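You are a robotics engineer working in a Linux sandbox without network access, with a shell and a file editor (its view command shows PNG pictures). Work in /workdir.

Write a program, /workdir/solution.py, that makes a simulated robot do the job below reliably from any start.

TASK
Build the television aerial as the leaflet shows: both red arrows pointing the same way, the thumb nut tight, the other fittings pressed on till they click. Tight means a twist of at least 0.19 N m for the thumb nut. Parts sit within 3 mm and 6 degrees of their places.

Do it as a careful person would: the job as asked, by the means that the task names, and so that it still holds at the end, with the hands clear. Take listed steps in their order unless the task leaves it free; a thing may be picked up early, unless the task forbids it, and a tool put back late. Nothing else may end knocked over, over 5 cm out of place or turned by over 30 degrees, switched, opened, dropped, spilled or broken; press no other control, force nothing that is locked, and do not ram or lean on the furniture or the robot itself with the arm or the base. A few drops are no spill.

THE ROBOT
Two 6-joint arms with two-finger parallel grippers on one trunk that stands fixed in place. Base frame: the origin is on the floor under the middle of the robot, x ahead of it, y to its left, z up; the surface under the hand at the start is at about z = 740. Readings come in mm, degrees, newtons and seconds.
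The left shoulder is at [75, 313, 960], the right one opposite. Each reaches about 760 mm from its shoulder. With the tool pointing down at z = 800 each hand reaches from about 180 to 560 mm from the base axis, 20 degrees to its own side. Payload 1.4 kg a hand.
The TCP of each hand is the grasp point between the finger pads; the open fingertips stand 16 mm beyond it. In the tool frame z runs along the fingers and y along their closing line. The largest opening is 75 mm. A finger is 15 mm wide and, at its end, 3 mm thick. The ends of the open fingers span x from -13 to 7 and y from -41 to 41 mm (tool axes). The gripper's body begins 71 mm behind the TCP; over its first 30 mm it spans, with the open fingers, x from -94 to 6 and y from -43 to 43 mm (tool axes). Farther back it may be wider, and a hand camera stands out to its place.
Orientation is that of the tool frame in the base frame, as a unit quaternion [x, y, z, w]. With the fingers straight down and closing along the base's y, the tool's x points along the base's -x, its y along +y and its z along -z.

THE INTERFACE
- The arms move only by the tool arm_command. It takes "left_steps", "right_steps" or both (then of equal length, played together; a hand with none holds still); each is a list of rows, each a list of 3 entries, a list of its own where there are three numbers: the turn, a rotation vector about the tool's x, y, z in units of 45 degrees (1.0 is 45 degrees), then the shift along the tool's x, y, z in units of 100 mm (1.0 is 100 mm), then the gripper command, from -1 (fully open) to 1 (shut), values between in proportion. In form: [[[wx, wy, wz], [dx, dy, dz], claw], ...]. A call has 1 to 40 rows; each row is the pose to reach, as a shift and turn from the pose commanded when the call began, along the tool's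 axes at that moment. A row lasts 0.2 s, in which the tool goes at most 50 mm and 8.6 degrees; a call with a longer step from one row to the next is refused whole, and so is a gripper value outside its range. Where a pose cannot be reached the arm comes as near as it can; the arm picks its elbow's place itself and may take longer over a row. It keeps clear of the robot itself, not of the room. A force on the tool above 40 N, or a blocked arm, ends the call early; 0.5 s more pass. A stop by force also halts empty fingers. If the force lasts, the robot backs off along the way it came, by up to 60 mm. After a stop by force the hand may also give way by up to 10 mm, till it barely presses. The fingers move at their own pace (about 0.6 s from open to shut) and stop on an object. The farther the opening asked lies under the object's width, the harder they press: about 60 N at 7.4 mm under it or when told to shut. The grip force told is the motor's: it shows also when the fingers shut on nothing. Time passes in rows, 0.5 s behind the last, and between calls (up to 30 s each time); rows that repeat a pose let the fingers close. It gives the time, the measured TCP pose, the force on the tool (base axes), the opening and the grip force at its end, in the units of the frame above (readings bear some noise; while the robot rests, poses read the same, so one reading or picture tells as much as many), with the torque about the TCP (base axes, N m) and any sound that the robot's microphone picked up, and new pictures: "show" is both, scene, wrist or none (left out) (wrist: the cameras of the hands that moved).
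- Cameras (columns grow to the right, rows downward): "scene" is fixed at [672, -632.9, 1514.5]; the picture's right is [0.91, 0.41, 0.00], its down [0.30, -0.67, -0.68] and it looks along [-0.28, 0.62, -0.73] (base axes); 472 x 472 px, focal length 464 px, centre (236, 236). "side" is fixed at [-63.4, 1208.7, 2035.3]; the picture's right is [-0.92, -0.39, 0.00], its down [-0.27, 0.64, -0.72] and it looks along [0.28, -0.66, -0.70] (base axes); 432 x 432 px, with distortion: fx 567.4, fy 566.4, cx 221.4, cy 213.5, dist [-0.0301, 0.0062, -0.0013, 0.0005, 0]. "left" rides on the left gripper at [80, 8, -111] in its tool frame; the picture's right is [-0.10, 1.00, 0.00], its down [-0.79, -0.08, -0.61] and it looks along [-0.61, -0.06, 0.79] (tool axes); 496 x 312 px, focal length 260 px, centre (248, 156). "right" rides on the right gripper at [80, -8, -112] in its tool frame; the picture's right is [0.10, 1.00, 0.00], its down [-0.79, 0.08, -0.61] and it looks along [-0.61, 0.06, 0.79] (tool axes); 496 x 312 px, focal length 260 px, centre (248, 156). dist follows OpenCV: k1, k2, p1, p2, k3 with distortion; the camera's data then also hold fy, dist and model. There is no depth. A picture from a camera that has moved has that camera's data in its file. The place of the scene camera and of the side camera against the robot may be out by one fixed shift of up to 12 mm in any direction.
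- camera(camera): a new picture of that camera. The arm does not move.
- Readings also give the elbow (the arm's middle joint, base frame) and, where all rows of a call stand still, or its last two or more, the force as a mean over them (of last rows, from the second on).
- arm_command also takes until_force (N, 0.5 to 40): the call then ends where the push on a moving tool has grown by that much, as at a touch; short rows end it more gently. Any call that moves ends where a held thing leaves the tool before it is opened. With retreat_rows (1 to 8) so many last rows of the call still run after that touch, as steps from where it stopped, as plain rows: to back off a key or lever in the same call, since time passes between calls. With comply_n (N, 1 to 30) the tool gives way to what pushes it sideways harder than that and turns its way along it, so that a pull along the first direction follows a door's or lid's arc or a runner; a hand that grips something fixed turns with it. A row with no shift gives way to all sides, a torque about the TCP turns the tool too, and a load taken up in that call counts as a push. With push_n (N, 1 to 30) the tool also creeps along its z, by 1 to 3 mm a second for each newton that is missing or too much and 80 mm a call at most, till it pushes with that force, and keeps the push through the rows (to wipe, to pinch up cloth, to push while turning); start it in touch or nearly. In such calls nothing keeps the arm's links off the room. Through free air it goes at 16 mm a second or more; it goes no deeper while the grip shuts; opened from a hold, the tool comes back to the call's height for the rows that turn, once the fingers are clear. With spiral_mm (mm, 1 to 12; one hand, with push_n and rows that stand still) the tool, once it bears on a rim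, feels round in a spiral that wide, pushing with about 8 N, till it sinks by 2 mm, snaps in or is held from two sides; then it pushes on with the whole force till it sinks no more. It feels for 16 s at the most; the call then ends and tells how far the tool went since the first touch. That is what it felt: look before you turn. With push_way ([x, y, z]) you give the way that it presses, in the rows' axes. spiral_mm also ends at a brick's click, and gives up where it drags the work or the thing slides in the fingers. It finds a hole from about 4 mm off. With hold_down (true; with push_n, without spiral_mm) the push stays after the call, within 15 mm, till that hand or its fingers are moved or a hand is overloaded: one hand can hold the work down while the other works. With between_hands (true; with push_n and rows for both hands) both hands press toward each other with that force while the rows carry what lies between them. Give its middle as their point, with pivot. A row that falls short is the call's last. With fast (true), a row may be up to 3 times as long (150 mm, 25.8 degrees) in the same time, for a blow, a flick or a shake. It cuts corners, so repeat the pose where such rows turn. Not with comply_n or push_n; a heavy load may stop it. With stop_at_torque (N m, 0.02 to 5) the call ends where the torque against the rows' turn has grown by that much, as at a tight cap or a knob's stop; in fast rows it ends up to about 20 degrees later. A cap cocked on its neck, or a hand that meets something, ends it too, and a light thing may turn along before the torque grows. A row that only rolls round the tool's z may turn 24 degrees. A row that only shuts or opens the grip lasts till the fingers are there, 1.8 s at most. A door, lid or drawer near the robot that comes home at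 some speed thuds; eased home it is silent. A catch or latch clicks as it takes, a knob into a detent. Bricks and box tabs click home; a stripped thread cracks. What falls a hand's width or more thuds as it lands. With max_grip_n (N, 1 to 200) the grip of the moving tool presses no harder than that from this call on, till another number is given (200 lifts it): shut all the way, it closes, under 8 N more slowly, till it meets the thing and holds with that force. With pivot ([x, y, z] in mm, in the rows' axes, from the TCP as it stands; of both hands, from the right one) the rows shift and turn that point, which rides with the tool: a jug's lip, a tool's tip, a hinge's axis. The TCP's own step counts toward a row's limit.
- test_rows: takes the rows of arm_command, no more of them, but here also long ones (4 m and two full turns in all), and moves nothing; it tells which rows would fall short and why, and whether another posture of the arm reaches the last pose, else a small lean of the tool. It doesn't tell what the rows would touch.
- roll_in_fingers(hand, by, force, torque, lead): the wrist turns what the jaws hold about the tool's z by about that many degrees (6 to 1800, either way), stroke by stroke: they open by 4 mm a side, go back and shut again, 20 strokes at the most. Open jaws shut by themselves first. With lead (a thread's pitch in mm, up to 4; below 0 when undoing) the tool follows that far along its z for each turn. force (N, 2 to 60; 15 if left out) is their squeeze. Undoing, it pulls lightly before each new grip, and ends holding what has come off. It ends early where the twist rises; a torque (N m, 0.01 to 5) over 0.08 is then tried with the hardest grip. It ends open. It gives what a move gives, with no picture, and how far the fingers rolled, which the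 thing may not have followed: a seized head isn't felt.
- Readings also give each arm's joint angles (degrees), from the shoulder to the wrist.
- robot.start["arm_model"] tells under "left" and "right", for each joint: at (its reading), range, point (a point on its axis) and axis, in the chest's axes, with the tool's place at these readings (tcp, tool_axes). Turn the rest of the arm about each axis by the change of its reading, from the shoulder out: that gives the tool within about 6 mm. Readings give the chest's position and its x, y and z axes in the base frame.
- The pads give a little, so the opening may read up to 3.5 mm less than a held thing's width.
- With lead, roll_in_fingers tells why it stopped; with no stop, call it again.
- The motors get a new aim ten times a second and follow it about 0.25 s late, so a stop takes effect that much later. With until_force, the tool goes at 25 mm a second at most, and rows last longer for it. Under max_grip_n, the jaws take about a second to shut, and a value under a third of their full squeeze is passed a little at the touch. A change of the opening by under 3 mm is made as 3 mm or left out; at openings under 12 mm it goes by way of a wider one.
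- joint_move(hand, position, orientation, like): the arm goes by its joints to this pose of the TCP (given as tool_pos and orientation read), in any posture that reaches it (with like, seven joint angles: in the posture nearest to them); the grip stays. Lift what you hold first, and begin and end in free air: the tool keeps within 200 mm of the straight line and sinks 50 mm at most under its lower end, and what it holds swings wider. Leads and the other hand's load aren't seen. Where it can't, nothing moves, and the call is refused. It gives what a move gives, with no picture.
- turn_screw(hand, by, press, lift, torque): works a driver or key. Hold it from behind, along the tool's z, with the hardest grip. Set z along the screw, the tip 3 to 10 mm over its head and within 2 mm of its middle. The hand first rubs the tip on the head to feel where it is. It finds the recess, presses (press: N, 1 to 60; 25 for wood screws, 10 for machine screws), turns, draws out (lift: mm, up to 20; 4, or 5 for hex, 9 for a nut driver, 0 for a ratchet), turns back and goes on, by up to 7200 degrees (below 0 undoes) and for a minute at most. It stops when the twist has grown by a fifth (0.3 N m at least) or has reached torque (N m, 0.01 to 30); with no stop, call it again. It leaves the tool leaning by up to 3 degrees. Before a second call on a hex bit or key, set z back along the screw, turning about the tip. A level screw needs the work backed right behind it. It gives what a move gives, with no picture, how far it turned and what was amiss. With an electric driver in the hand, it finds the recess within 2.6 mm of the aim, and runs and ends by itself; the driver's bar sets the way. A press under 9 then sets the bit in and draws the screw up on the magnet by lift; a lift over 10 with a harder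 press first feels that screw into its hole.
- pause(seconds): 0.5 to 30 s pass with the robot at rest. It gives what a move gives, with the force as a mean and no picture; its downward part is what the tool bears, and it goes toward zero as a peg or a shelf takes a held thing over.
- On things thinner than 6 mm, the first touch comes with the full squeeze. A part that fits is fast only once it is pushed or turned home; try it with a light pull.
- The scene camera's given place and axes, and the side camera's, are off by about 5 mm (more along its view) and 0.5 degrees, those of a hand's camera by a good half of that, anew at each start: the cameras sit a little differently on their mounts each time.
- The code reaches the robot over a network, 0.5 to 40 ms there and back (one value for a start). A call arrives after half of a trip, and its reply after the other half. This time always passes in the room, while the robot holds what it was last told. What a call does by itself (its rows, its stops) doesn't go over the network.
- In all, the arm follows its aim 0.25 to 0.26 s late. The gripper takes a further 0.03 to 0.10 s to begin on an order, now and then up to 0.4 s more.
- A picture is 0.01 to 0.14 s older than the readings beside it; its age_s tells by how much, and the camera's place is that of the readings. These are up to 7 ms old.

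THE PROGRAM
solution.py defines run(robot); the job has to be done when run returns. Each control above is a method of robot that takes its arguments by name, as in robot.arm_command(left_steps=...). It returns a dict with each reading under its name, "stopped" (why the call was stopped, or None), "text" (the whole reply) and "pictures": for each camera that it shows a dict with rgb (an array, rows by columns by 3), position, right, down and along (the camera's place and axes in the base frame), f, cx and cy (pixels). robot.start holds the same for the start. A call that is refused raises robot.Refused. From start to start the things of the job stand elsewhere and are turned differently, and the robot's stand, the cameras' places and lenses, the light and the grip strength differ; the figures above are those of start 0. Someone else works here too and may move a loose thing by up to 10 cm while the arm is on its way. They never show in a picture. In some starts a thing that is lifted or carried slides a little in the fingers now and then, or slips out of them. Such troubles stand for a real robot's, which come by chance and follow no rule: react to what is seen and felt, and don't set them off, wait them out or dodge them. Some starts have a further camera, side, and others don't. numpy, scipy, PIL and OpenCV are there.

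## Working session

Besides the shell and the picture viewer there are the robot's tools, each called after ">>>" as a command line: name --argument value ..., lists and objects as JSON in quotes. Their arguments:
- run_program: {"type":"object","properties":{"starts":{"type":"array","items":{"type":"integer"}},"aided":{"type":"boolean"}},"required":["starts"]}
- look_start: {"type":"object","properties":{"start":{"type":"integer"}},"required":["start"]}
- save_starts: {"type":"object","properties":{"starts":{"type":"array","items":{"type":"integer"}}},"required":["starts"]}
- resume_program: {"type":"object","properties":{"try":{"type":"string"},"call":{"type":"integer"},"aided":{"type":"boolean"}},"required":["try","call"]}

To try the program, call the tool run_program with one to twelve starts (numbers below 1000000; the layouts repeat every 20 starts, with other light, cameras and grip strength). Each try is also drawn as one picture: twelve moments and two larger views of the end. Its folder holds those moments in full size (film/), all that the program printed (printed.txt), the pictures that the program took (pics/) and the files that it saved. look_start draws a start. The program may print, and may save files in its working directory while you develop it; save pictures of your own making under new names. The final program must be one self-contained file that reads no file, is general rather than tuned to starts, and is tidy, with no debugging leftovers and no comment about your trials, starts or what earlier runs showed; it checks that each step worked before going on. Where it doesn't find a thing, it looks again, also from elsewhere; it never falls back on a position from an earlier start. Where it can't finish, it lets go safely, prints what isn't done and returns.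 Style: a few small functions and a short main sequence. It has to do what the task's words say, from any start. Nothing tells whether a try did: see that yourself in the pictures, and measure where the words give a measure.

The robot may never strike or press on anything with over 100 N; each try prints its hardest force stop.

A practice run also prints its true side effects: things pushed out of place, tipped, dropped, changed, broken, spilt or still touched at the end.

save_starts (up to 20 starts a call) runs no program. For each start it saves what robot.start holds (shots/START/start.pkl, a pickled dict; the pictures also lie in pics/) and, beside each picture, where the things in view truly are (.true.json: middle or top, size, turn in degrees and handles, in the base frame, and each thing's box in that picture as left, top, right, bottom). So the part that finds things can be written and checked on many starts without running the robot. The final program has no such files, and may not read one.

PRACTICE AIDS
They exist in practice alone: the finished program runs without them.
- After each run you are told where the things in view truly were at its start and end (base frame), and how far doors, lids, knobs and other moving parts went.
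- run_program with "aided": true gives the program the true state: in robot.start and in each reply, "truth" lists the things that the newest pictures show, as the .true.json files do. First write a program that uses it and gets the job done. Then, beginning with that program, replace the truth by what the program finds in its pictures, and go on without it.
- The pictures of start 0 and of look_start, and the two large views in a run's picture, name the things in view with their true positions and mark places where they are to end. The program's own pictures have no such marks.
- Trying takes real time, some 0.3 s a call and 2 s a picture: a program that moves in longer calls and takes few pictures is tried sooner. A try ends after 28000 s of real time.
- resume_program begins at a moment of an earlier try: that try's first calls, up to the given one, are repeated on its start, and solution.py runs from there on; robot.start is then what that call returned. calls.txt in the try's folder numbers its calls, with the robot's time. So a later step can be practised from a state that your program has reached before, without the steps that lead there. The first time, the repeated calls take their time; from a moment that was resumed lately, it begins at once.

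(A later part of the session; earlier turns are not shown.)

```bash
cd /workdir && ls && ls src exp tools && wc -l src/* exp/common.py exp/t3.py tools/lib.py && cat mk par
```

```text
exp
mk
par
pics
runs
shots
solution.py
src
start0
tools
v
exp:
common.py
d2.py
data.py
dith.py
e1.py
e2.py
e3.py
e4.py
e5.py
e6.py
e7.py
e8.py
e9.py
fric.py
k.py
self.py
t1.py
t2.py
t3.py

src:
10_geometry.py
20_shapes.py
30_parts.py
40_view.py
50_arm.py
60_world.py
70_moves.py
75_find.py
80_hands.py

tools:
armfit.py
base.py
cal.py
crop.py
ekf.py
fb.py
fing.py
kin.py
lib.py
models.py
mont.py
ortho.py
stiff.py
tab.py
vis.py
  147 src/10_geometry.py
  122 src/20_shapes.py
  148 src/30_parts.py
  173 src/40_view.py
  160 src/50_arm.py
  209 src/60_world.py
   94 src/70_moves.py
  155 src/75_find.py
   74 src/80_hands.py
   63 exp/common.py
   54 exp/t3.py
   70 tools/lib.py
 1469 total
#!/bin/bash
# mk [exp]: builds solution.py
cd /workdir
if [ -n "$1" ]; then cat src/[1-8]*.py exp/common.py $(for e in "$@"; do echo exp/$e.py; done) > solution.py; else cat src/*.py > solution.py; fi
python -c "import ast;ast.parse(open('solution.py').read())"
#!/bin/bash
# par script args... : splits args over two processes
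export OMP_NUM_THREADS=1 OPENBLAS_NUM_THREADS=1
s=$1; shift; a=(); b=(); k=0; for x in "$@"; do if ((k++%2)); then b+=($x); else a+=($x); fi; done
python $s ${a[@]} > /tmp/o1 2>&1 & python $s ${b[@]} > /tmp/o2 2>&1; wait; cat /tmp/o1 /tmp/o2
```

```bash
cd /workdir && cat src/10_geometry.py src/20_shapes.py src/30_parts.py
```

```text
"""Builds the set-top aerial with two arms, guided by the cameras on the hands.

Lengths are in mm, angles in degrees, poses are 4 x 4 matrices in the base frame.
"""
import itertools

import cv2
import numpy as np

TABLE = 740.0
BOARD = 748.0
X, Y, Z = np.eye(3)


class Trouble(Exception):
    """A step could not be done."""


# ---------------------------------------------------------------- poses

def frame(R=np.eye(3), p=(0, 0, 0)):
    M = np.eye(4)
    M[:3, :3], M[:3, 3] = R, p
    return M


def shift(*p):
    return frame(p=np.ravel(p))


def turn(axis, degrees=1.0):
    return frame(cv2.Rodrigues(np.radians(degrees) * np.asarray(axis, float))[0])


def inv(M):
    return frame(M[:3, :3].T, -M[:3, :3].T @ M[:3, 3])


def apply(M, points):
    return np.asarray(points, float) @ M[:3, :3].T + M[:3, 3]


def norm(v):
    return np.sqrt((np.asarray(v) ** 2).sum(-1))


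def unit(v):
    return v / (norm(v)[..., None] + 1e-12)


def step(v):
    """The pose made of a shift and a rotation vector in radians."""
    return frame(cv2.Rodrigues(v[3:])[0], v[:3])


def gap(A, B):
    """The step that leads from pose A to pose B, in the axes of A."""
    D = inv(A) @ B
    return np.concatenate([D[:3, 3], cv2.Rodrigues(D[:3, :3])[0][:, 0]])


def apart(A, B):
    """Distance and angle between two poses."""
    g = gap(A, B)
    return norm(g[:3]), np.degrees(norm(g[3:]))


def between(A, B, t):
    return A @ step(gap(A, B) * t)


def adjoint(M):
    """Carries a small step from the frame M into the frame that M is given in."""
    A = np.zeros((6, 6))
    A[:3, :3] = A[3:, 3:] = M[:3, :3]
    A[:3, 3:] = np.cross(M[:3, 3], M[:3, :3].T).T
    return A


def spread(*sigmas, about=np.eye(4)):
    """Covariance of a pose from six deviations, taken in the frame `about`."""
    A = adjoint(about) * np.concatenate([sigmas[:3], np.radians(sigmas[3:])])
    return A @ A.T


def yaw_of(M):
    return np.degrees(np.arctan2(M[1, 0], M[0, 0]))


def aligning(a, b):
    """The least turn that takes direction a to direction b."""
    axis = np.cross(a, b)
    return turn(unit(axis), np.degrees(np.arctan2(norm(axis), np.dot(a, b))))


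def pointing(p, yaw=0, pitch=0, lean=0):
    """A tool at p with its fingers down, then pitched forward and leant sideways."""
    return shift(p) @ turn(Z, yaw) @ turn(Y, 180 - pitch) @ turn(X, lean)


# ---------------------------------------------------------------- arm model

SIDE = {'left': 1, 'right': -1}
LOW = np.array([-148, -88, 33, -88, -88, -118.])
HIGH = np.array([148, 118, 175, 88, 88, 118.])
JOINT_AXES = (2, 1, 1, 1, 0, 2)
LINKS = ((20, 0, 0), (0, 0, 264), (-60, 0, 245), (0, 0, 74), (0, 0, 0))
TCP = shift(44, 0, 166.6)


def shoulder(hand):
    return np.array([60, 300 * SIDE[hand], 960.])


def chain(hand, q):
    """The frames of the six joints, and the tool's."""
    M, frames = np.eye(4), []
    for link, axis, angle in zip((shoulder(hand),) + LINKS, JOINT_AXES, np.radians(q)):
        A, i, j = shift(link), (axis + 1) % 3, (axis + 2) % 3
        A[i, i] = A[j, j] = np.cos(angle)
        A[j, i], A[i, j] = np.sin(angle), -np.sin(angle)
        M = M @ A
        frames.append(M)
    return frames + [M @ TCP]


def forward(hand, q):
    return chain(hand, q)[-1]


def inverse(hand, G):
    """Joint angles for one tool pose or a stack of them; out of reach the elbow is straight."""
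    R = G[..., :3, :3]
    W = G[..., :3, 3] - R @ TCP[:3, 3] - shoulder(hand)
    azimuth = np.arctan2(W[..., 1], W[..., 0])
    c, s = np.cos(azimuth)[..., None], np.sin(azimuth)[..., None]
    out, side = c * R[..., 0, :] + s * R[..., 1, :], c * R[..., 1, :] - s * R[..., 0, :]
    pitch = np.arctan2(out[..., 2], R[..., 2, 2]) % (2 * np.pi)
    a = norm(W[..., :2]) - 20 - 74 * np.sin(pitch)
    b = W[..., 2] - 74 * np.cos(pitch)
    fore = np.hypot(60, 245)
    bend = np.arccos(np.clip((a * a + b * b - 264 ** 2 - fore ** 2) / (2 * 264 * fore), -1, 1))
    upper = np.arctan2(a, b) - np.arctan2(fore * np.sin(bend), 264 + fore * np.cos(bend))
    elbow = bend + np.arctan2(60, 245)
    return np.degrees(np.stack([azimuth, upper, elbow, pitch - upper - elbow,
                                -np.arcsin(np.clip(side[..., 2], -1, 1)),
                                np.arctan2(side[..., 0], side[..., 1])], -1))


# ---------------------------------------------------------------- shapes

def rect(a, b, z, x=0, y=0, r=0):
    """The corners of a level rectangle, rounded by r."""
    arc = np.linspace(0, 1, 9 if r > 8 else 4 if r else 1)
    return np.array([[x + i * (a / 2 - r) + r * np.cos(t), y + j * (b / 2 - r) + r * np.sin(t), z]
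                     for k, (i, j) in enumerate(((1, 1), (-1, 1), (-1, -1), (1, -1)))
                     for t in (k + arc) * np.pi / 2])


def ring(d, z, x=0, y=0):
    t = np.linspace(0, 2 * np.pi, 32 if d > 12 else 16, endpoint=False)
    return np.c_[x + d / 2 * np.cos(t), y + d / 2 * np.sin(t), z + 0 * t]


def cuboid(low, high):
    (x, y, _), (a, b, _) = np.add(low, high) / 2, np.subtract(high, low)
    return np.r_[rect(a, b, low[2], x, y), rect(a, b, high[2], x, y)]


class Shape:
    """Convex solids, with the edges that a camera can see of them and a box round each."""

    def __init__(self):
        self.solids, self.boxes, self.edges = [], np.zeros((0, 8, 3)), np.zeros((0, 14))

    def loft(self, *rings, skip=(), see=1.0, solid=True):
        V = np.array(rings, float)
        W, middle = np.roll(V, -1, 1), V.mean((0, 1))
        N = unit(np.cross(W[1:] - V[:-1], V[1:] - W[:-1]))
        N *= np.sign(((V[1:] + W[:-1] - 2 * middle) * N).sum(-1))[..., None]
        caps = []
        for R in (V[0], V[-1]):
            n = unit(np.cross(R - R.mean(0), np.roll(R, -1, 0) - R.mean(0)).sum(0))
            caps.append(n * np.sign(n @ (R[0] - middle)))
        faces = np.r_[N.reshape(-1, 3), caps]
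        if solid:
            self.solids.append(np.c_[faces, -(V.reshape(-1, 3) @ faces.T).max(0)])
        self.boxes = np.r_[self.boxes, [cuboid(V.min((0, 1)), V.max((0, 1)))]]
        if see:
            bands = np.concatenate([[0 * N[0] + caps[0]], N, [0 * N[0] + caps[1]]])
            for k in sorted(set(range(len(V))) - set(skip)):
                self.add(V[k], W[k], bands[k], bands[k + 1], see)
            for k in range(len(N)):
                self.add(V[k], V[k + 1], N[k], np.roll(N[k], 1, 0), see)
        return self

    def add(self, a, b, n1, n2, weight, sharp=False):
        self.edges = np.r_[self.edges, np.c_[a, b, n1, n2, ((n1 * n2).sum(1) < .8) | sharp, np.full(len(a), weight)]]

    def mark(self, outline, normal=Z, see=1.0):
        """An outline that is printed on a face, or a hole in it."""
        R = np.array(outline, float)
        self.add(R, np.roll(R, -1, 0), 0 * R + normal, 0 * R + normal, see, True)
        return self

    def box(self, a, b, z0, z1, x=0, y=0, r=0, **options):
        return self.loft(rect(a, b, z0, x, y, r), rect(a, b, z1, x, y, r), **options)

    def disc(self, d, z0, z1, x=0, y=0, **options):
        return self.loft(ring(d, z0, x, y), ring(d, z1, x, y), **options)

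    def bar(self, d, a, b, **options):
        R = apply(aligning(Z, unit(np.subtract(b, a))), ring(d, 0))
        return self.loft(R + a, R + b, **options)


def finger_rings(width):
    for s in (1, -1):
        yield [np.array([[6.8, s * (width / 2 + inner), z], [6.8, s * (width / 2 + outer), z],
                         [far, s * (width / 2 + outer), z], [far, s * (width / 2 + inner), z]])
               for far, inner, outer, z in ((-4.7, -.2, 2.6, 15.8), (-28.4, .8, 7.2, -10.3),
                                            (-57.9, 2.9, 20.95, -43.25), (-94, 3, 26, -58))]


def hand_shape(width):
    """What a hand's camera sees of its own gripper."""
    S = Shape().box(110, max(2 * width + 52, 100) if width < 25 else width + 52, -110, -59, x=-46, see=0)
    for R in finger_rings(width):
        S.loft(*R[:2], skip=(1,)).loft(*R[1:3], skip=(0, 1)).loft(*R[2:], see=0)
    return S


def hand_bodies(width):
    """Fingers, palm, motor, camera stalk and camera, each by its eight corners in the tool frame."""
    half = max(46, width / 2 + 27)
    return np.array([np.r_[a, b] for R in finger_rings(width) for a, b in zip(R, R[1:])] + [
        cuboid((-95, -half, -92), (9, half, -57)), cuboid((-95, -30, -200), (-14, 30, -92)),
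        cuboid((-14, -12, -134), (80, 12, -122)), cuboid((70, -22, -143), (108, 22, -101))])


WRIST = cuboid((-100, -32, -30), (32, 32, 104))
FOREARM = cuboid((-92, -35, 0), (-28, 35, 270))
UPPER_ARM = cuboid((-50, -55, 0), (50, 55, 264))
POST = cuboid((-60, -60, -110), (60, 60, 55))
FAR = 40.0


def as_boxes(bodies):
    """Middles, axes and half sizes of cuboids given by their corners."""
    spans = (bodies[:, [0, 0, 4]] - bodies[:, [1, 3, 0]]) / 2
    return bodies.mean(1), unit(spans).transpose(0, 2, 1), norm(spans)


def separation(bodies, boxes):
    """The least gap between eight-cornered bodies and boxes, up to FAR; negative if they overlap."""
    middle, axes, half = boxes
    V = (bodies[:, None] - middle[:, None]) @ axes
    rough = np.maximum(V.min(2) - half, -half - V.max(2)).max(-1)
    i, j = np.nonzero(rough < FAR)
    if not len(i):
        return FAR
    V = V[i, j]
    E = V[:, [1, 3, 4, 5, 6, 7]] - V[:, [0, 0, 0, 1, 2, 3]]
    A = np.concatenate([np.cross(E[:, [0, 0, 1, 0, 1]], E[:, [1, 2, 3, 4, 5]]),
                        np.cross(E[:, :, None], np.eye(3)).reshape(-1, 18, 3)], 1)
    size = norm(A)
    D, extent = A @ V.transpose(0, 2, 1), (np.abs(A) * half[j, None]).sum(-1)
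    fine = np.where(size > 1e-3, (np.maximum(D.min(2), -D.max(2)) - extent) / (size + 1e-9), -1e3)
    return min(FAR, np.maximum(rough[i, j], fine.max(1)).min())


# ---------------------------------------------------------------- the kit

STUDS = dict(reflector=-178, dipole=-128, red=-82, orange=-46, yellow=46, green=81, blue=116, purple=151, white=186)
ROD_LENGTHS = dict(red=171, orange=161, yellow=151, green=141, blue=131, purple=121, white=111)
SHINY = .2
PAD = np.array([1, 0, 10.])


def foot_shape():
    top = 28.3
    S = Shape().box(200, 120, 1.3, top, r=30).box(204, 123.8, 0, 1.3, r=32).mark(rect(25.2, 16, top))
    half = [[31.5, 9.4, top], [61.5, 9.4, top], [61.5, 23.7, top]]
    S.mark(half + [[86.5, 0, top]] + [[x, -y, z] for x, y, z in half[::-1]])
    return S.loft(ring(5.7, top, -62, -15), ring(5.7, 38.2, -62, -15), ring(4.1, 39.2, -62, -15))


def boom_shape():
    S = Shape().box(390, 21.9, 1.2, 12, x=3, r=3.5).mark(rect(14.6, 10.7, 12))
    S.mark([[18.7, 6.9, 12], [33.7, 0, 12], [18.7, -6.9, 12]])
    for x in STUDS.values():
        S.loft(rect(5.6, 9.5, 12, x), rect(5.6, 9.5, 17.4, x), rect(4, 7.9, 18.4, x))
    return S


def mast_shape():
    return Shape().box(24.4, 15.5, 0, 109.5).box(13.6, 9.7, 109.5, 120).disc(5.5, 120, 133.5, see=.4)


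def rod_shape(length):
    S = Shape().box(14, 20, 0, 24).mark(rect(7, 11, 0), -Z, .7)
    seam = rect(14, 20, 7)
    for a, b in zip(seam, np.roll(seam, -1, 0)):
        side = unit((a + b) * [1, 1, 0])[None]
        S.add(a[None], b[None], side, side, .25, True)
    for s in (1, -1):
        S.bar(4.5, (0, 10 * s, 13), (0, length / 2 * s, 13), skip=(0,), see=SHINY)
    return S


def dipole_shape():
    S = Shape().box(35.6, 48, 0, 23.6, solid=False).box(35.6, 48, 0, 15, see=0)
    S.mark(rect(30.1, 42.4, 23.6)).mark(rect(22.2, 33, 16))
    for s in (1, -1):
        S.box(2.8, 48, 0, 23.6, x=16.4 * s, see=0).box(35.6, 2.8, 0, 23.6, y=22.6 * s, see=0)
        S.disc(5.8, 16, 17.9, y=10.1 * s, skip=(0,)).bar(4.5, (-8, 108 * s, 15), (8, 108 * s, 15), see=0)
        for x in (-11.4, 11.4):
            S.bar(4.5, (x, 24 * s, 15), (x, 102 * s, 15), skip=(0, 1), see=SHINY)
    return S


def reflector_shape():
    S = Shape().box(13.8, 23, 0, 14.5).box(9.4, 14.8, 14.5, 98)
    for z in (12, 34, 56, 78):
        S.bar(3.8, (0, -105.4, z), (0, 105.4, z), skip=(0, 1), see=SHINY)
    for y in (-105.4, 105.4):
        S.bar(3.2, (0, y, 12), (0, y, 78), skip=(0, 1), see=SHINY)
    return S


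def lid_shape():
    return Shape().box(35.7, 47.8, 6.2, 13, r=2).box(29, 41, 0, 6.2, see=.3)


def washer_shape():
    return Shape().disc(25, 0, 4.6).mark(ring(6, 4.6))


def nut_shape():
    return Shape().disc(26.1, 4, 14).disc(14, 0, 4, see=0).mark(ring(12, 14)).mark(ring(5.3, 14), see=.5)


def knob_shape():
    return Shape().disc(21.8, 0, 16).mark(ring(6.5, 0), -Z)


def fittings_board_shape():
    S = Shape().box(290, 220, 0, 7.5).box(39.8, 49.5, 7.5, 21.5, -55, 80.3)
    for y in (50, -10, -70):
        S.box(5, 5, 7.5, 12, -115, y, see=0)
    return S


def rod_board_shape():
    S = Shape().box(290.6, 180.5, 0, 7.5)
    for x in range(-126, 127, 42):
        S.box(5.6, 9.5, 7.5, 12, x, see=0)
    return S


def grips(point, yaws, width, pitches, price=0, leans=(0,), firm=True):
    """Ways to hold a part: the tool's pose in the part's frame, the width held, a price, and
    whether the part can be pressed home in this grip."""
    return [(pointing(point, yaw, 0, lean) @ turn(Y, -pitch) @ shift(-PAD), width, price + abs(pitch - 8) / 3, firm)
            for yaw in yaws for lean in leans for pitch in pitches]


# Colours as shares of the table's, each with the range of brightness that it is seen in.
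GREY, BLACK, WOOD = ((.62, .65, .7), .25, .82), ((.15, .14, .13), 0, .3), ((.65, .48, .34), .2, .75)
PAINT = dict(red=((.81, .26, .23), .1, .8), orange=((.97, .51, .17), .15, .9), yellow=((1.05, .89, .27), .2, 1.2),
             green=((.3, .56, .29), .08, .7), blue=((.33, .45, .79), .12, .9), purple=((.45, .3, .62), .1, .8),
             white=((.94, .94, .93), .35, 1.6))


class Part:
    """A thing of the kit. Its pose is given in the frame of the arm or part that holds it, if there is one."""

    def __init__(self, name, shape, symmetry, colours, falls=(), body=0, arrow=None):
        self.name, self.shape, self.colours, self.arrow, self.ways = name, shape, colours, arrow, []
        self.turns = np.array([turn(Z, a) for a in np.arange(symmetry) * 360 / symmetry])
        self.body = shape.boxes[body]
        self.middle = self.body.mean(0)
        self.rests = [self.resting(M) for M in (np.eye(4), *falls)]
        self.pose = self.holder = self.state = None
        self.base, self.seat, self.depth, self.force = None, None, 0, 0

    def resting(self, M):
        """The part turned by M, standing on z = 0 with its middle over the origin."""
        M = M @ shift(-self.middle)
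        return shift(0, 0, -apply(M, self.shape.boxes)[..., 2].min()) @ M

    def lineage(self):
        return [self] + (self.holder.lineage() if isinstance(self.holder, Part) else [self.holder] if self.holder else [])


def make_kit():
    SIDEWAYS, FORWARD, OVER = turn(X, 90), turn(Y, 90), turn(X, 180)
    parts = [
        Part('foot', foot_shape(), 1, [GREY, PAINT['red']], arrow=(58, 0, 28.4)),
        Part('fittings board', fittings_board_shape(), 1, [WOOD]),
        Part('rod board', rod_board_shape(), 2, [WOOD]),
        Part('boom', boom_shape(), 1, [GREY, PAINT['red']], (SIDEWAYS, inv(SIDEWAYS), OVER), arrow=(23.7, 0, 12.1)),
        Part('dipole', dipole_shape(), 2, [BLACK, PAINT['green']], (OVER, FORWARD)),
        Part('mast', mast_shape(), 2, [BLACK], (SIDEWAYS, FORWARD)),
        Part('reflector', reflector_shape(), 2, [BLACK], (FORWARD,), body=1),
        Part('knob', knob_shape(), 24, [((.25, .56, .58), .1, .9)], (SIDEWAYS, OVER)),
        Part('lid', lid_shape(), 2, [((.43, .44, .48), .1, .62)], (OVER,)),
        Part('nut', nut_shape(), 24, [((.28, .28, .29), 0, .45), PAINT['yellow']], (OVER, SIDEWAYS)),
        Part('washer', washer_shape(), 24, [((.86, .88, .91), .4, 3)])]
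    parts += [Part(name, rod_shape(length), 2, [PAINT[name]], (FORWARD, OVER)) for name, length in ROD_LENGTHS.items()]
    kit = {part.name: part for part in parts}
    places = [('mast', 'foot', (0, 0, 8.3), 20, 28), ('knob', 'foot', (-62, -15, 28.5), 10.5, 24),
              ('boom', 'mast', (0, 0, 109.5), 11, 0), ('washer', 'boom', (0, 0, 12), 12, 0), ('nut', 'boom', (0, 0, 16.6), 7.4, 0),
              ('lid', 'dipole', (0, 0, 17.4), 6.2, 24)] + [(name, 'boom', (x, 0, 12), 6.4, 24) for name, x in STUDS.items()]
    for name, base, seat, depth, force in places:
        kit[name].base, kit[name].seat, kit[name].depth, kit[name].force = kit[base], shift(seat), depth, force
    return kit
```

```bash
cd /workdir && cat src/40_view.py src/50_arm.py
```

```text
# ---------------------------------------------------------------- pictures

def hidden(solids, eye, points, grow):
    """Which points lie behind one of the solids, each grown by a margin."""
    out = np.zeros(len(points), bool)
    for S in solids:
        a, b = S[:, :3] @ eye + S[:, 3] - grow, points @ S[:, :3].T + S[:, 3] - grow
        k = np.flatnonzero(~((a > 0) & (b > 0)).any(1))
        if len(k):
            t = a / (a - b[k] + 1e-12)
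            out[k] |= np.where(a > 0, t, 0).max(1) < np.where(b[k] > 0, t, 1).min(1)
    return out


def contrast(change):
    """The strength of a change of colour; hue counts for more than brightness."""
    grey = change.mean(-1)
    return np.sqrt(grey ** 2 + 2 * ((change - grey[..., None]) ** 2).mean(-1))


def chroma(colours):
    light = colours.mean(-1, keepdims=True)
    return (colours - light) / (light + .04), light[..., 0]


def likeness(pixels, colours):
    """How near each pixel comes to one of some colours."""
    (hue, light), best = chroma(pixels), 0
    for colour, darkest, lightest in colours:
        own = chroma(np.array(colour, 'f4'))[0]
        share = np.clip(hue @ own / (own @ own + 1e-6), .7, 1.35)
        off = norm(hue - share[..., None] * own) / (.025 + .09 * norm(own) + .02 / (light + .01))
        lit = np.clip((light - darkest) / .08 + .5 + (darkest == 0), 0, 1) * np.clip((lightest - light) / .1 + .5, 0, 1)
        best = np.maximum(best, np.exp(-.5 * off ** 2) * lit)
    return best.astype('f4')


class View:
    """One picture of a hand's camera. Poses named C are given in the camera's frame."""

    def __init__(self, picture):
        self.rgb = picture['rgb']
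        self.image = cv2.GaussianBlur(self.rgb.astype('f4'), (0, 0), .6)
        self.f, self.centre = picture['f'], np.array([picture['cx'], picture['cy']]) - .5
        self.size = np.array(self.rgb.shape[1::-1])
        self.screens, self.slope_maps = [], None

    def pixels(self, Q):
        return self.centre + self.f * Q[..., :2] / np.maximum(Q[..., 2:], 1)

    def rays(self, uv):
        return np.concatenate([(uv - self.centre) / self.f, np.ones_like(uv[..., :1])], -1)

    def colours(self, uv):
        return cv2.remap(self.image, uv.astype('f4'), None, cv2.INTER_LINEAR, borderMode=cv2.BORDER_REPLICATE)

    def in_sight(self, shape, C, points, clear=None):
        Q = apply(C, points)
        uv = self.pixels(Q)
        ok = (Q[:, 2] > 20) & (uv > 3).all(1) & (uv < self.size - 4).all(1)
        ok[ok] = ~hidden(shape.solids, inv(C)[:3, 3], points[ok], -.15)
        for other, back, grow, low, high in self.screens:
            k = ok & (uv > low).all(1) & (uv < high).all(1)
            if other is not shape and other is not clear and k.any():
                ok[k] = ~hidden(other.solids, back[:3, 3], apply(back, Q[k]), grow)
        return ok

    def screen(self, shape, C, grow):
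        """Notes a shape as one that may hide others."""
        Q = apply(C, shape.boxes.reshape(-1, 3))
        low, high = self.pixels(Q).min(0) - 8, self.pixels(Q).max(0) + 8
        if (low < self.size).all() and (high > 0).all() and Q[:, 2].max() > 0:
            self.screens.append((shape, inv(C), grow, low, high))

    def outline(self, shape, C, pitch=3.0):
        """Points along the visible edges of a shape, the edges' normals in the picture, and their weights."""
        E = shape.edges
        sight = inv(C)[:3, 3] - (E[:, :3] + E[:, 3:6]) / 2
        f1, f2 = (unit(sight) * E[:, 6:9]).sum(1), (unit(sight) * E[:, 9:12]).sum(1)
        k = np.flatnonzero(np.where(E[:, 12] > 0, np.maximum(f1, f2) > .03, (f1 > 0) != (f2 > 0)))
        length = norm(E[k, 3:6] - E[k, :3]) * self.f / np.maximum(norm(sight[k]), 100)
        ends = np.cumsum(length)
        at = np.arange(pitch / 2, ends[-1] if len(k) else 0, pitch)
        j = np.searchsorted(ends, at)
        rim = np.minimum(1.2 / length[j], .5)
        t, along = np.clip(1 - (ends[j] - at) / length[j], rim, 1 - rim), E[k[j], 3:6] - E[k[j], :3]
        points = E[k[j], :3] + t[:, None] * along
        Q = apply(C, points)
        tangent = self.pixels(Q + unit(along) @ C[:3, :3].T) - self.pixels(Q)
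        ok = norm(tangent) * Q[:, 2] / self.f > .25
        ok[ok] = self.in_sight(shape, C, points[ok])
        return points[ok], unit(tangent[ok])[:, ::-1] * [1, -1], E[k[j][ok], 13]

    def edges(self, uv, normals, span):
        """Offsets and weights of the edges in the picture along each normal."""
        o, tangents = np.arange(-span - 1, span + 1.01, .5), normals[:, ::-1] * [1, -1]
        line = sum(self.colours(uv[:, None] + normals[:, None] * o[:, None] + k * tangents[:, None])
                   for k in (-1.2, 0, 1.2)) / 3
        G = contrast(line[:, 2:] - line[:, :-2]) / (1.2 + line[:, 1:-1].mean(-1) / 80)
        a, b, c = G[:, :-2], G[:, 1:-1], G[:, 2:]
        offsets = o[2:-2] + .25 * np.clip((a - c) / np.minimum(a - 2 * b + c, -1e-6), -1, 1)
        weights = b ** 3 / (b ** 3 + 1.6 ** 3) * (.6 + .4 * b / (b.max(1, keepdims=True) + 1e-6))
        return offsets, weights * ((b > a) & (b >= c))

    def jacobian(self, C, points, normals):
        Q = apply(C, points)
        g = np.c_[normals, -(normals * Q[:, :2]).sum(1) / Q[:, 2]] * self.f / Q[:, 2:] @ C[:3, :3]
        return np.c_[g, np.cross(points, g)]

    def fit(self, shape, C0, prior, spans=(6, 3, 2), start=None):
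        """Draws a shape onto the picture's edges. Gives its pose, the information gained,
        the share of its outline that lies on an edge, and the number of points used."""
        C = C0 if start is None else start
        for span in spans:
            points, normals, trust = self.outline(shape, C)
            if len(points) < 8:
                return C0, np.zeros((6, 6)), 0, len(points)
            uv = self.pixels(apply(C, points))
            offsets, weights = self.edges(uv, normals, span + 1)
            for sigma in span * np.array([.5, .35, .25, .25]):
                d = offsets - ((self.pixels(apply(C, points)) - uv) * normals).sum(1)[:, None]
                w = weights * np.exp(-.5 * (d / sigma) ** 2)
                J = self.jacobian(C, points, normals)
                share = trust ** 2 / (w.sum(1) + .15) / (2 * sigma ** 2)
                H = J.T @ (J * (share * w.sum(1))[:, None])
                C = C @ step(np.linalg.solve(H + prior, J.T @ (share * (w * d).sum(1)) - prior @ gap(C0, C)))
        return C, H, np.average((weights * np.exp(-.5 * (d / .7) ** 2)).max(1), weights=trust ** .5), (trust ** .5).sum()

    def slopes(self):
        """For twelve directions, how clearly an edge runs across that direction at each pixel."""
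        if self.slope_maps is None:
            gx, gy = (cv2.Sobel(self.image, cv2.CV_32F, *d) / 4 / (1.2 + self.image.mean(-1, keepdims=True) / 80)
                      for d in ((1, 0), (0, 1)))
            size = np.hypot(contrast(gx), contrast(gy)) + .1
            maps = (contrast(gx * np.float32(np.cos(a)) + gy * np.float32(np.sin(a))) for a in np.arange(12) * np.pi / 12)
            self.slope_maps = np.array([np.pad(cv2.GaussianBlur(G ** 2 / (G ** 2 + 9) * (G / size) ** 6, (0, 0), 1.2),
                                               60, constant_values=.1) for G in maps])
        return self.slope_maps

    def slide(self, shape, C, radius):
        """Slides a shape's outline over the picture by up to `radius` pixels; gives the best score and pose."""
        points, normals, trust = self.outline(shape, C, 4.0)
        trust = trust ** .5
        if len(points) < 8:
            return 0, C
        uv, radius, maps = self.pixels(apply(C, points)), int(min(radius, 59)), self.slopes()
        ways = np.rint(np.arctan2(normals[:, 1], normals[:, 0]) / np.pi * 12).astype(int) % 12
        score = sum(t * maps[k, v - radius:v + radius + 1, u - radius:u + radius + 1]
                    for t, k, (u, v) in zip(trust, ways, np.rint(uv).astype(int) + 60)) / trust.sum()
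        best = np.array(np.unravel_index(score.argmax(), score.shape))[::-1] - radius
        return score.max(), aligning(self.rays(uv.mean(0)), self.rays(uv.mean(0) + best)) @ C

    def white(self):
        """The colour of the table, as the brightest grey that fills much of the picture."""
        colours = self.image[:self.size[1] // 2].reshape(-1, 3)
        colours = colours[np.ptp(colours, axis=1) < .25 * colours.max(1)]
        order = np.argsort(colours.sum(1))
        return np.median(colours[order[int(.7 * len(order)):int(.95 * len(order))]], 0)

    def corners(self):
        """How much each pixel has edges of two directions about it."""
        maps = np.array([cv2.GaussianBlur(M, (0, 0), 4) for M in self.slopes()[:, 60:-60, 60:-60]])
        return np.sqrt((maps[:6] * maps[6:]).max(0))

    def uncovered(self):
        """The pixels in which nothing known stands before the table."""
        rays = self.rays(np.stack(np.meshgrid(*(np.arange(1.5, n, 4) for n in self.size)), -1))
        drop = np.minimum(rays @ self.camera[2, :3], -.05)
        Q = rays * ((BOARD + 1 - self.camera[2, 3]) / drop)[..., None]
        mask = self.in_sight(Shape(), np.eye(4), Q.reshape(-1, 3)).reshape(drop.shape).astype('f4')
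        return cv2.erode(cv2.resize(mask, tuple(self.size), interpolation=cv2.INTER_NEAREST), np.ones((3, 3)))


# ---------------------------------------------------------------- arms

FRICTION = np.array([.1, .15, .15, .12, .12, .15])
STIFFNESS = np.radians([80, 80, 80, 10, 10, 10])
SAG = np.array([0, .23, .1, .75, 1., 0])


def nominal_mount(hand):
    s = SIDE[hand]
    along = unit(np.array([-.6084, -.0599 * s, .7914]))
    right = unit(np.cross([-.7875, -.0775 * s, -.6113], along))
    return frame(np.c_[right, np.cross(along, right), along], (80.2, 7.9 * s, -111.5))


class Arm:
    """One arm. Each true joint angle is the read one plus four errors: play, a fixed offset, a sag
    under the hand's weight and a drift over its range. The arm's base may be shifted too."""

    def __init__(self, robot, hand, state):
        self.robot, self.hand, self.state = robot, hand, state
        self.errors = np.array([0 * SAG, 0 * SAG, SAG, 0 * SAG])
        self.origin, self.mount = np.zeros(3), nominal_mount(hand)
        self.lag, self.way, self.travel = np.zeros(6), np.zeros(6), 0.0
        self.read, self.load, self.claw, self.sounds = None, None, -1.0, []
        self.view = self.white = None
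        self.take(robot.start)
        self.command, self.target = forward(hand, self.read), self.q

    def take(self, reply):
        x = np.array(reply[self.hand + '_orientation'], float)
        pose = shift(reply[self.hand + '_tool_pos']) @ turn(unit(x[:3]), 2 * np.degrees(np.arctan2(norm(x[:3]), x[3])))
        q = inverse(self.hand, pose)
        if self.read is not None:
            self.travel += np.abs(q - self.read).max()
        self.read, self.reply, self.width = q, reply, reply[self.hand + '_width']
        self.force = np.array(reply[self.hand + '_ft_force'])
        self.sounds += [line for line in reply['text'].splitlines() if line.startswith('heard')]
        return reply

    def give(self, force, point, torque=(0, 0, 0)):
        """How far the joints' aims must lead for the tool to press with a force at a point."""
        F = self.frames(self.q)
        moments = np.cross(point - F[:6, :3, 3], force) / 1000 + torque
        return (F[range(6), :3, JOINT_AXES] * moments).sum(1) / STIFFNESS

    def rebase(self):
        """Works out the commanded pose from the motors' load, after a call that chose its own end."""
        self.stay(4)
        lead = self.give(-self.force, self.tool[:3, 3], -np.array(self.reply[self.hand + '_torque']))
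        self.command, self.target, self.lag = forward(self.hand, self.read + lead), self.q, np.zeros(6)

    def causes(self, q):
        """What each of the four errors is multiplied by in a posture."""
        F = np.array(chain(self.hand, q))
        arms, axes = apply(F[5], 90 * Z) - F[:6, :3, 3], F[range(6), :3, JOINT_AXES]
        levers = (axes[:, 1] * arms[:, 0] - axes[:, 0] * arms[:, 1] - [0, 350, 300, 0, 0, 0]) / 100
        return np.array([np.ones(6), np.ones(6), levers, (q - [0, 15, 100, 50, 0, 0]) / 60])

    def error(self, q):
        return (self.errors * self.causes(q)).sum(0)

    def frames(self, q):
        return shift(self.origin) @ np.array(chain(self.hand, q))

    def solve(self, G):
        return inverse(self.hand, shift(-self.origin) @ G)

    def leeway(self, q):
        """Degrees left before a joint's limit."""
        read = q - self.errors[1]
        return np.minimum(read - LOW, HIGH - read).min(-1)

    def tool_at(self, read):
        return self.frames(read + self.error(read))[6]

    @property
    def q(self):
        return self.read + self.error(self.read)

    @property
    def tool(self):
        return self.tool_at(self.read)

    def call(self, rows, show=None, **options):
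        if show:
            options['show'] = 'wrist'
        return self.take(self.robot.arm_command(**{self.hand + '_steps': rows}, **options))

    def stay(self, rows=1, **options):
        return self.call([[[0, 0, 0], [0, 0, 0], self.claw]] * rows, **options)

    def send(self, aims, **options):
        """Commands tool poses, one a row, or more where a step is too long. False if the arm fell short."""
        poses = [self.command]
        for aim in aims:
            last = poses[-1]
            n = int(max(np.divide(apart(last, aim), (48, 8.3)))) + 1
            poses += [between(last, aim, (k + 1) / n) for k in range(n)]
        for k in range(1, len(poses), 40):
            steps = [gap(self.command, pose) for pose in poses[k:k + 40]]
            self.command = poses[k:k + 40][-1]
            reply = self.call([[(np.degrees(g[3:]) / 45).tolist(), (g[:3] / 100).tolist(), self.claw] for g in steps],
                              **(options if k + 40 >= len(poses) else {}))
            if reply['stopped'] or 'out of reach' in reply['text']:
                self.rebase()
                return False
        return True

    def follow(self, targets, free=True, **options):
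        """Runs through true joint angles, allowing for friction. In free air the arm's lag is measured anew."""
        aims, last, error = [], self.target, self.error(self.read)
        for q in targets:
            self.way, last = np.where(np.abs(q - last) > .04, np.sign(q - last), self.way), q
            error = self.error(q - error)
            aims.append(forward(self.hand, q - error + self.lag + FRICTION * self.way))
        self.target = last
        if not self.send(aims, **options):
            return False
        if free:
            miss = last - self.q
            self.lag = self.lag + np.clip(.6 * miss, -.6, .6)
            return np.abs(miss).max() < 2.5
        return True

    def glide(self, *legs, **options):
        """Moves the tool through straight legs, each a number of rows and the pose that it ends in."""
        poses = [self.frames(self.target)[6]]
        for rows, goal in legs:
            poses += [between(poses[-1], goal, (k + 1) / rows) for k in range(rows)]
        return self.follow(self.solve(np.array(poses[1:])), **options)

    def line(self, goal, pace=12.0, **options):
        """Moves the tool straight to a pose, by at most `pace` mm a row."""
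        distance, angle = apart(self.frames(self.target)[6], goal)
        return self.glide((int(max(distance / pace, angle / min(6, pace / 2))) + 1, goal), (1, goal), **options)

    def bear(self, force, point, torque=(0, 0, 0), rows=3, **options):
        """Stays where it is and presses with a force at a point; with no force it comes to rest."""
        self.target = self.q
        aim = forward(self.hand, self.read + self.lag + self.give(np.asarray(force, float), point, torque))
        return self.send([between(self.command, aim, min(1, (k + 1) / rows)) for k in range(rows + 1)], **options)

    def relax(self, **options):
        return self.bear((0, 0, 0), self.tool[:3, 3], **options)

    def sweep(self, path, **options):
        """Moves through postures by the joints, easing into each."""
        targets = []
        for a, b in zip(path, path[1:]):
            stations = [forward(self.hand, q) for q in np.linspace(a, b, 7)]
            distance, angle = np.max([apart(A, B) for A, B in zip(stations, stations[1:])], 0) * 6
            n = int(max(distance / 36, angle / 7)) + 1
            targets += [a + (b - a) * t for t in np.r_[np.arange(1, n) / n, 1 - .35 / n, 1]]
        return self.follow(targets + targets[-1:], **options)

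    def open(self, width, **options):
        self.claw = float(np.clip(1 - width / 37.5, -1, 1))
        return self.stay(**options)
```

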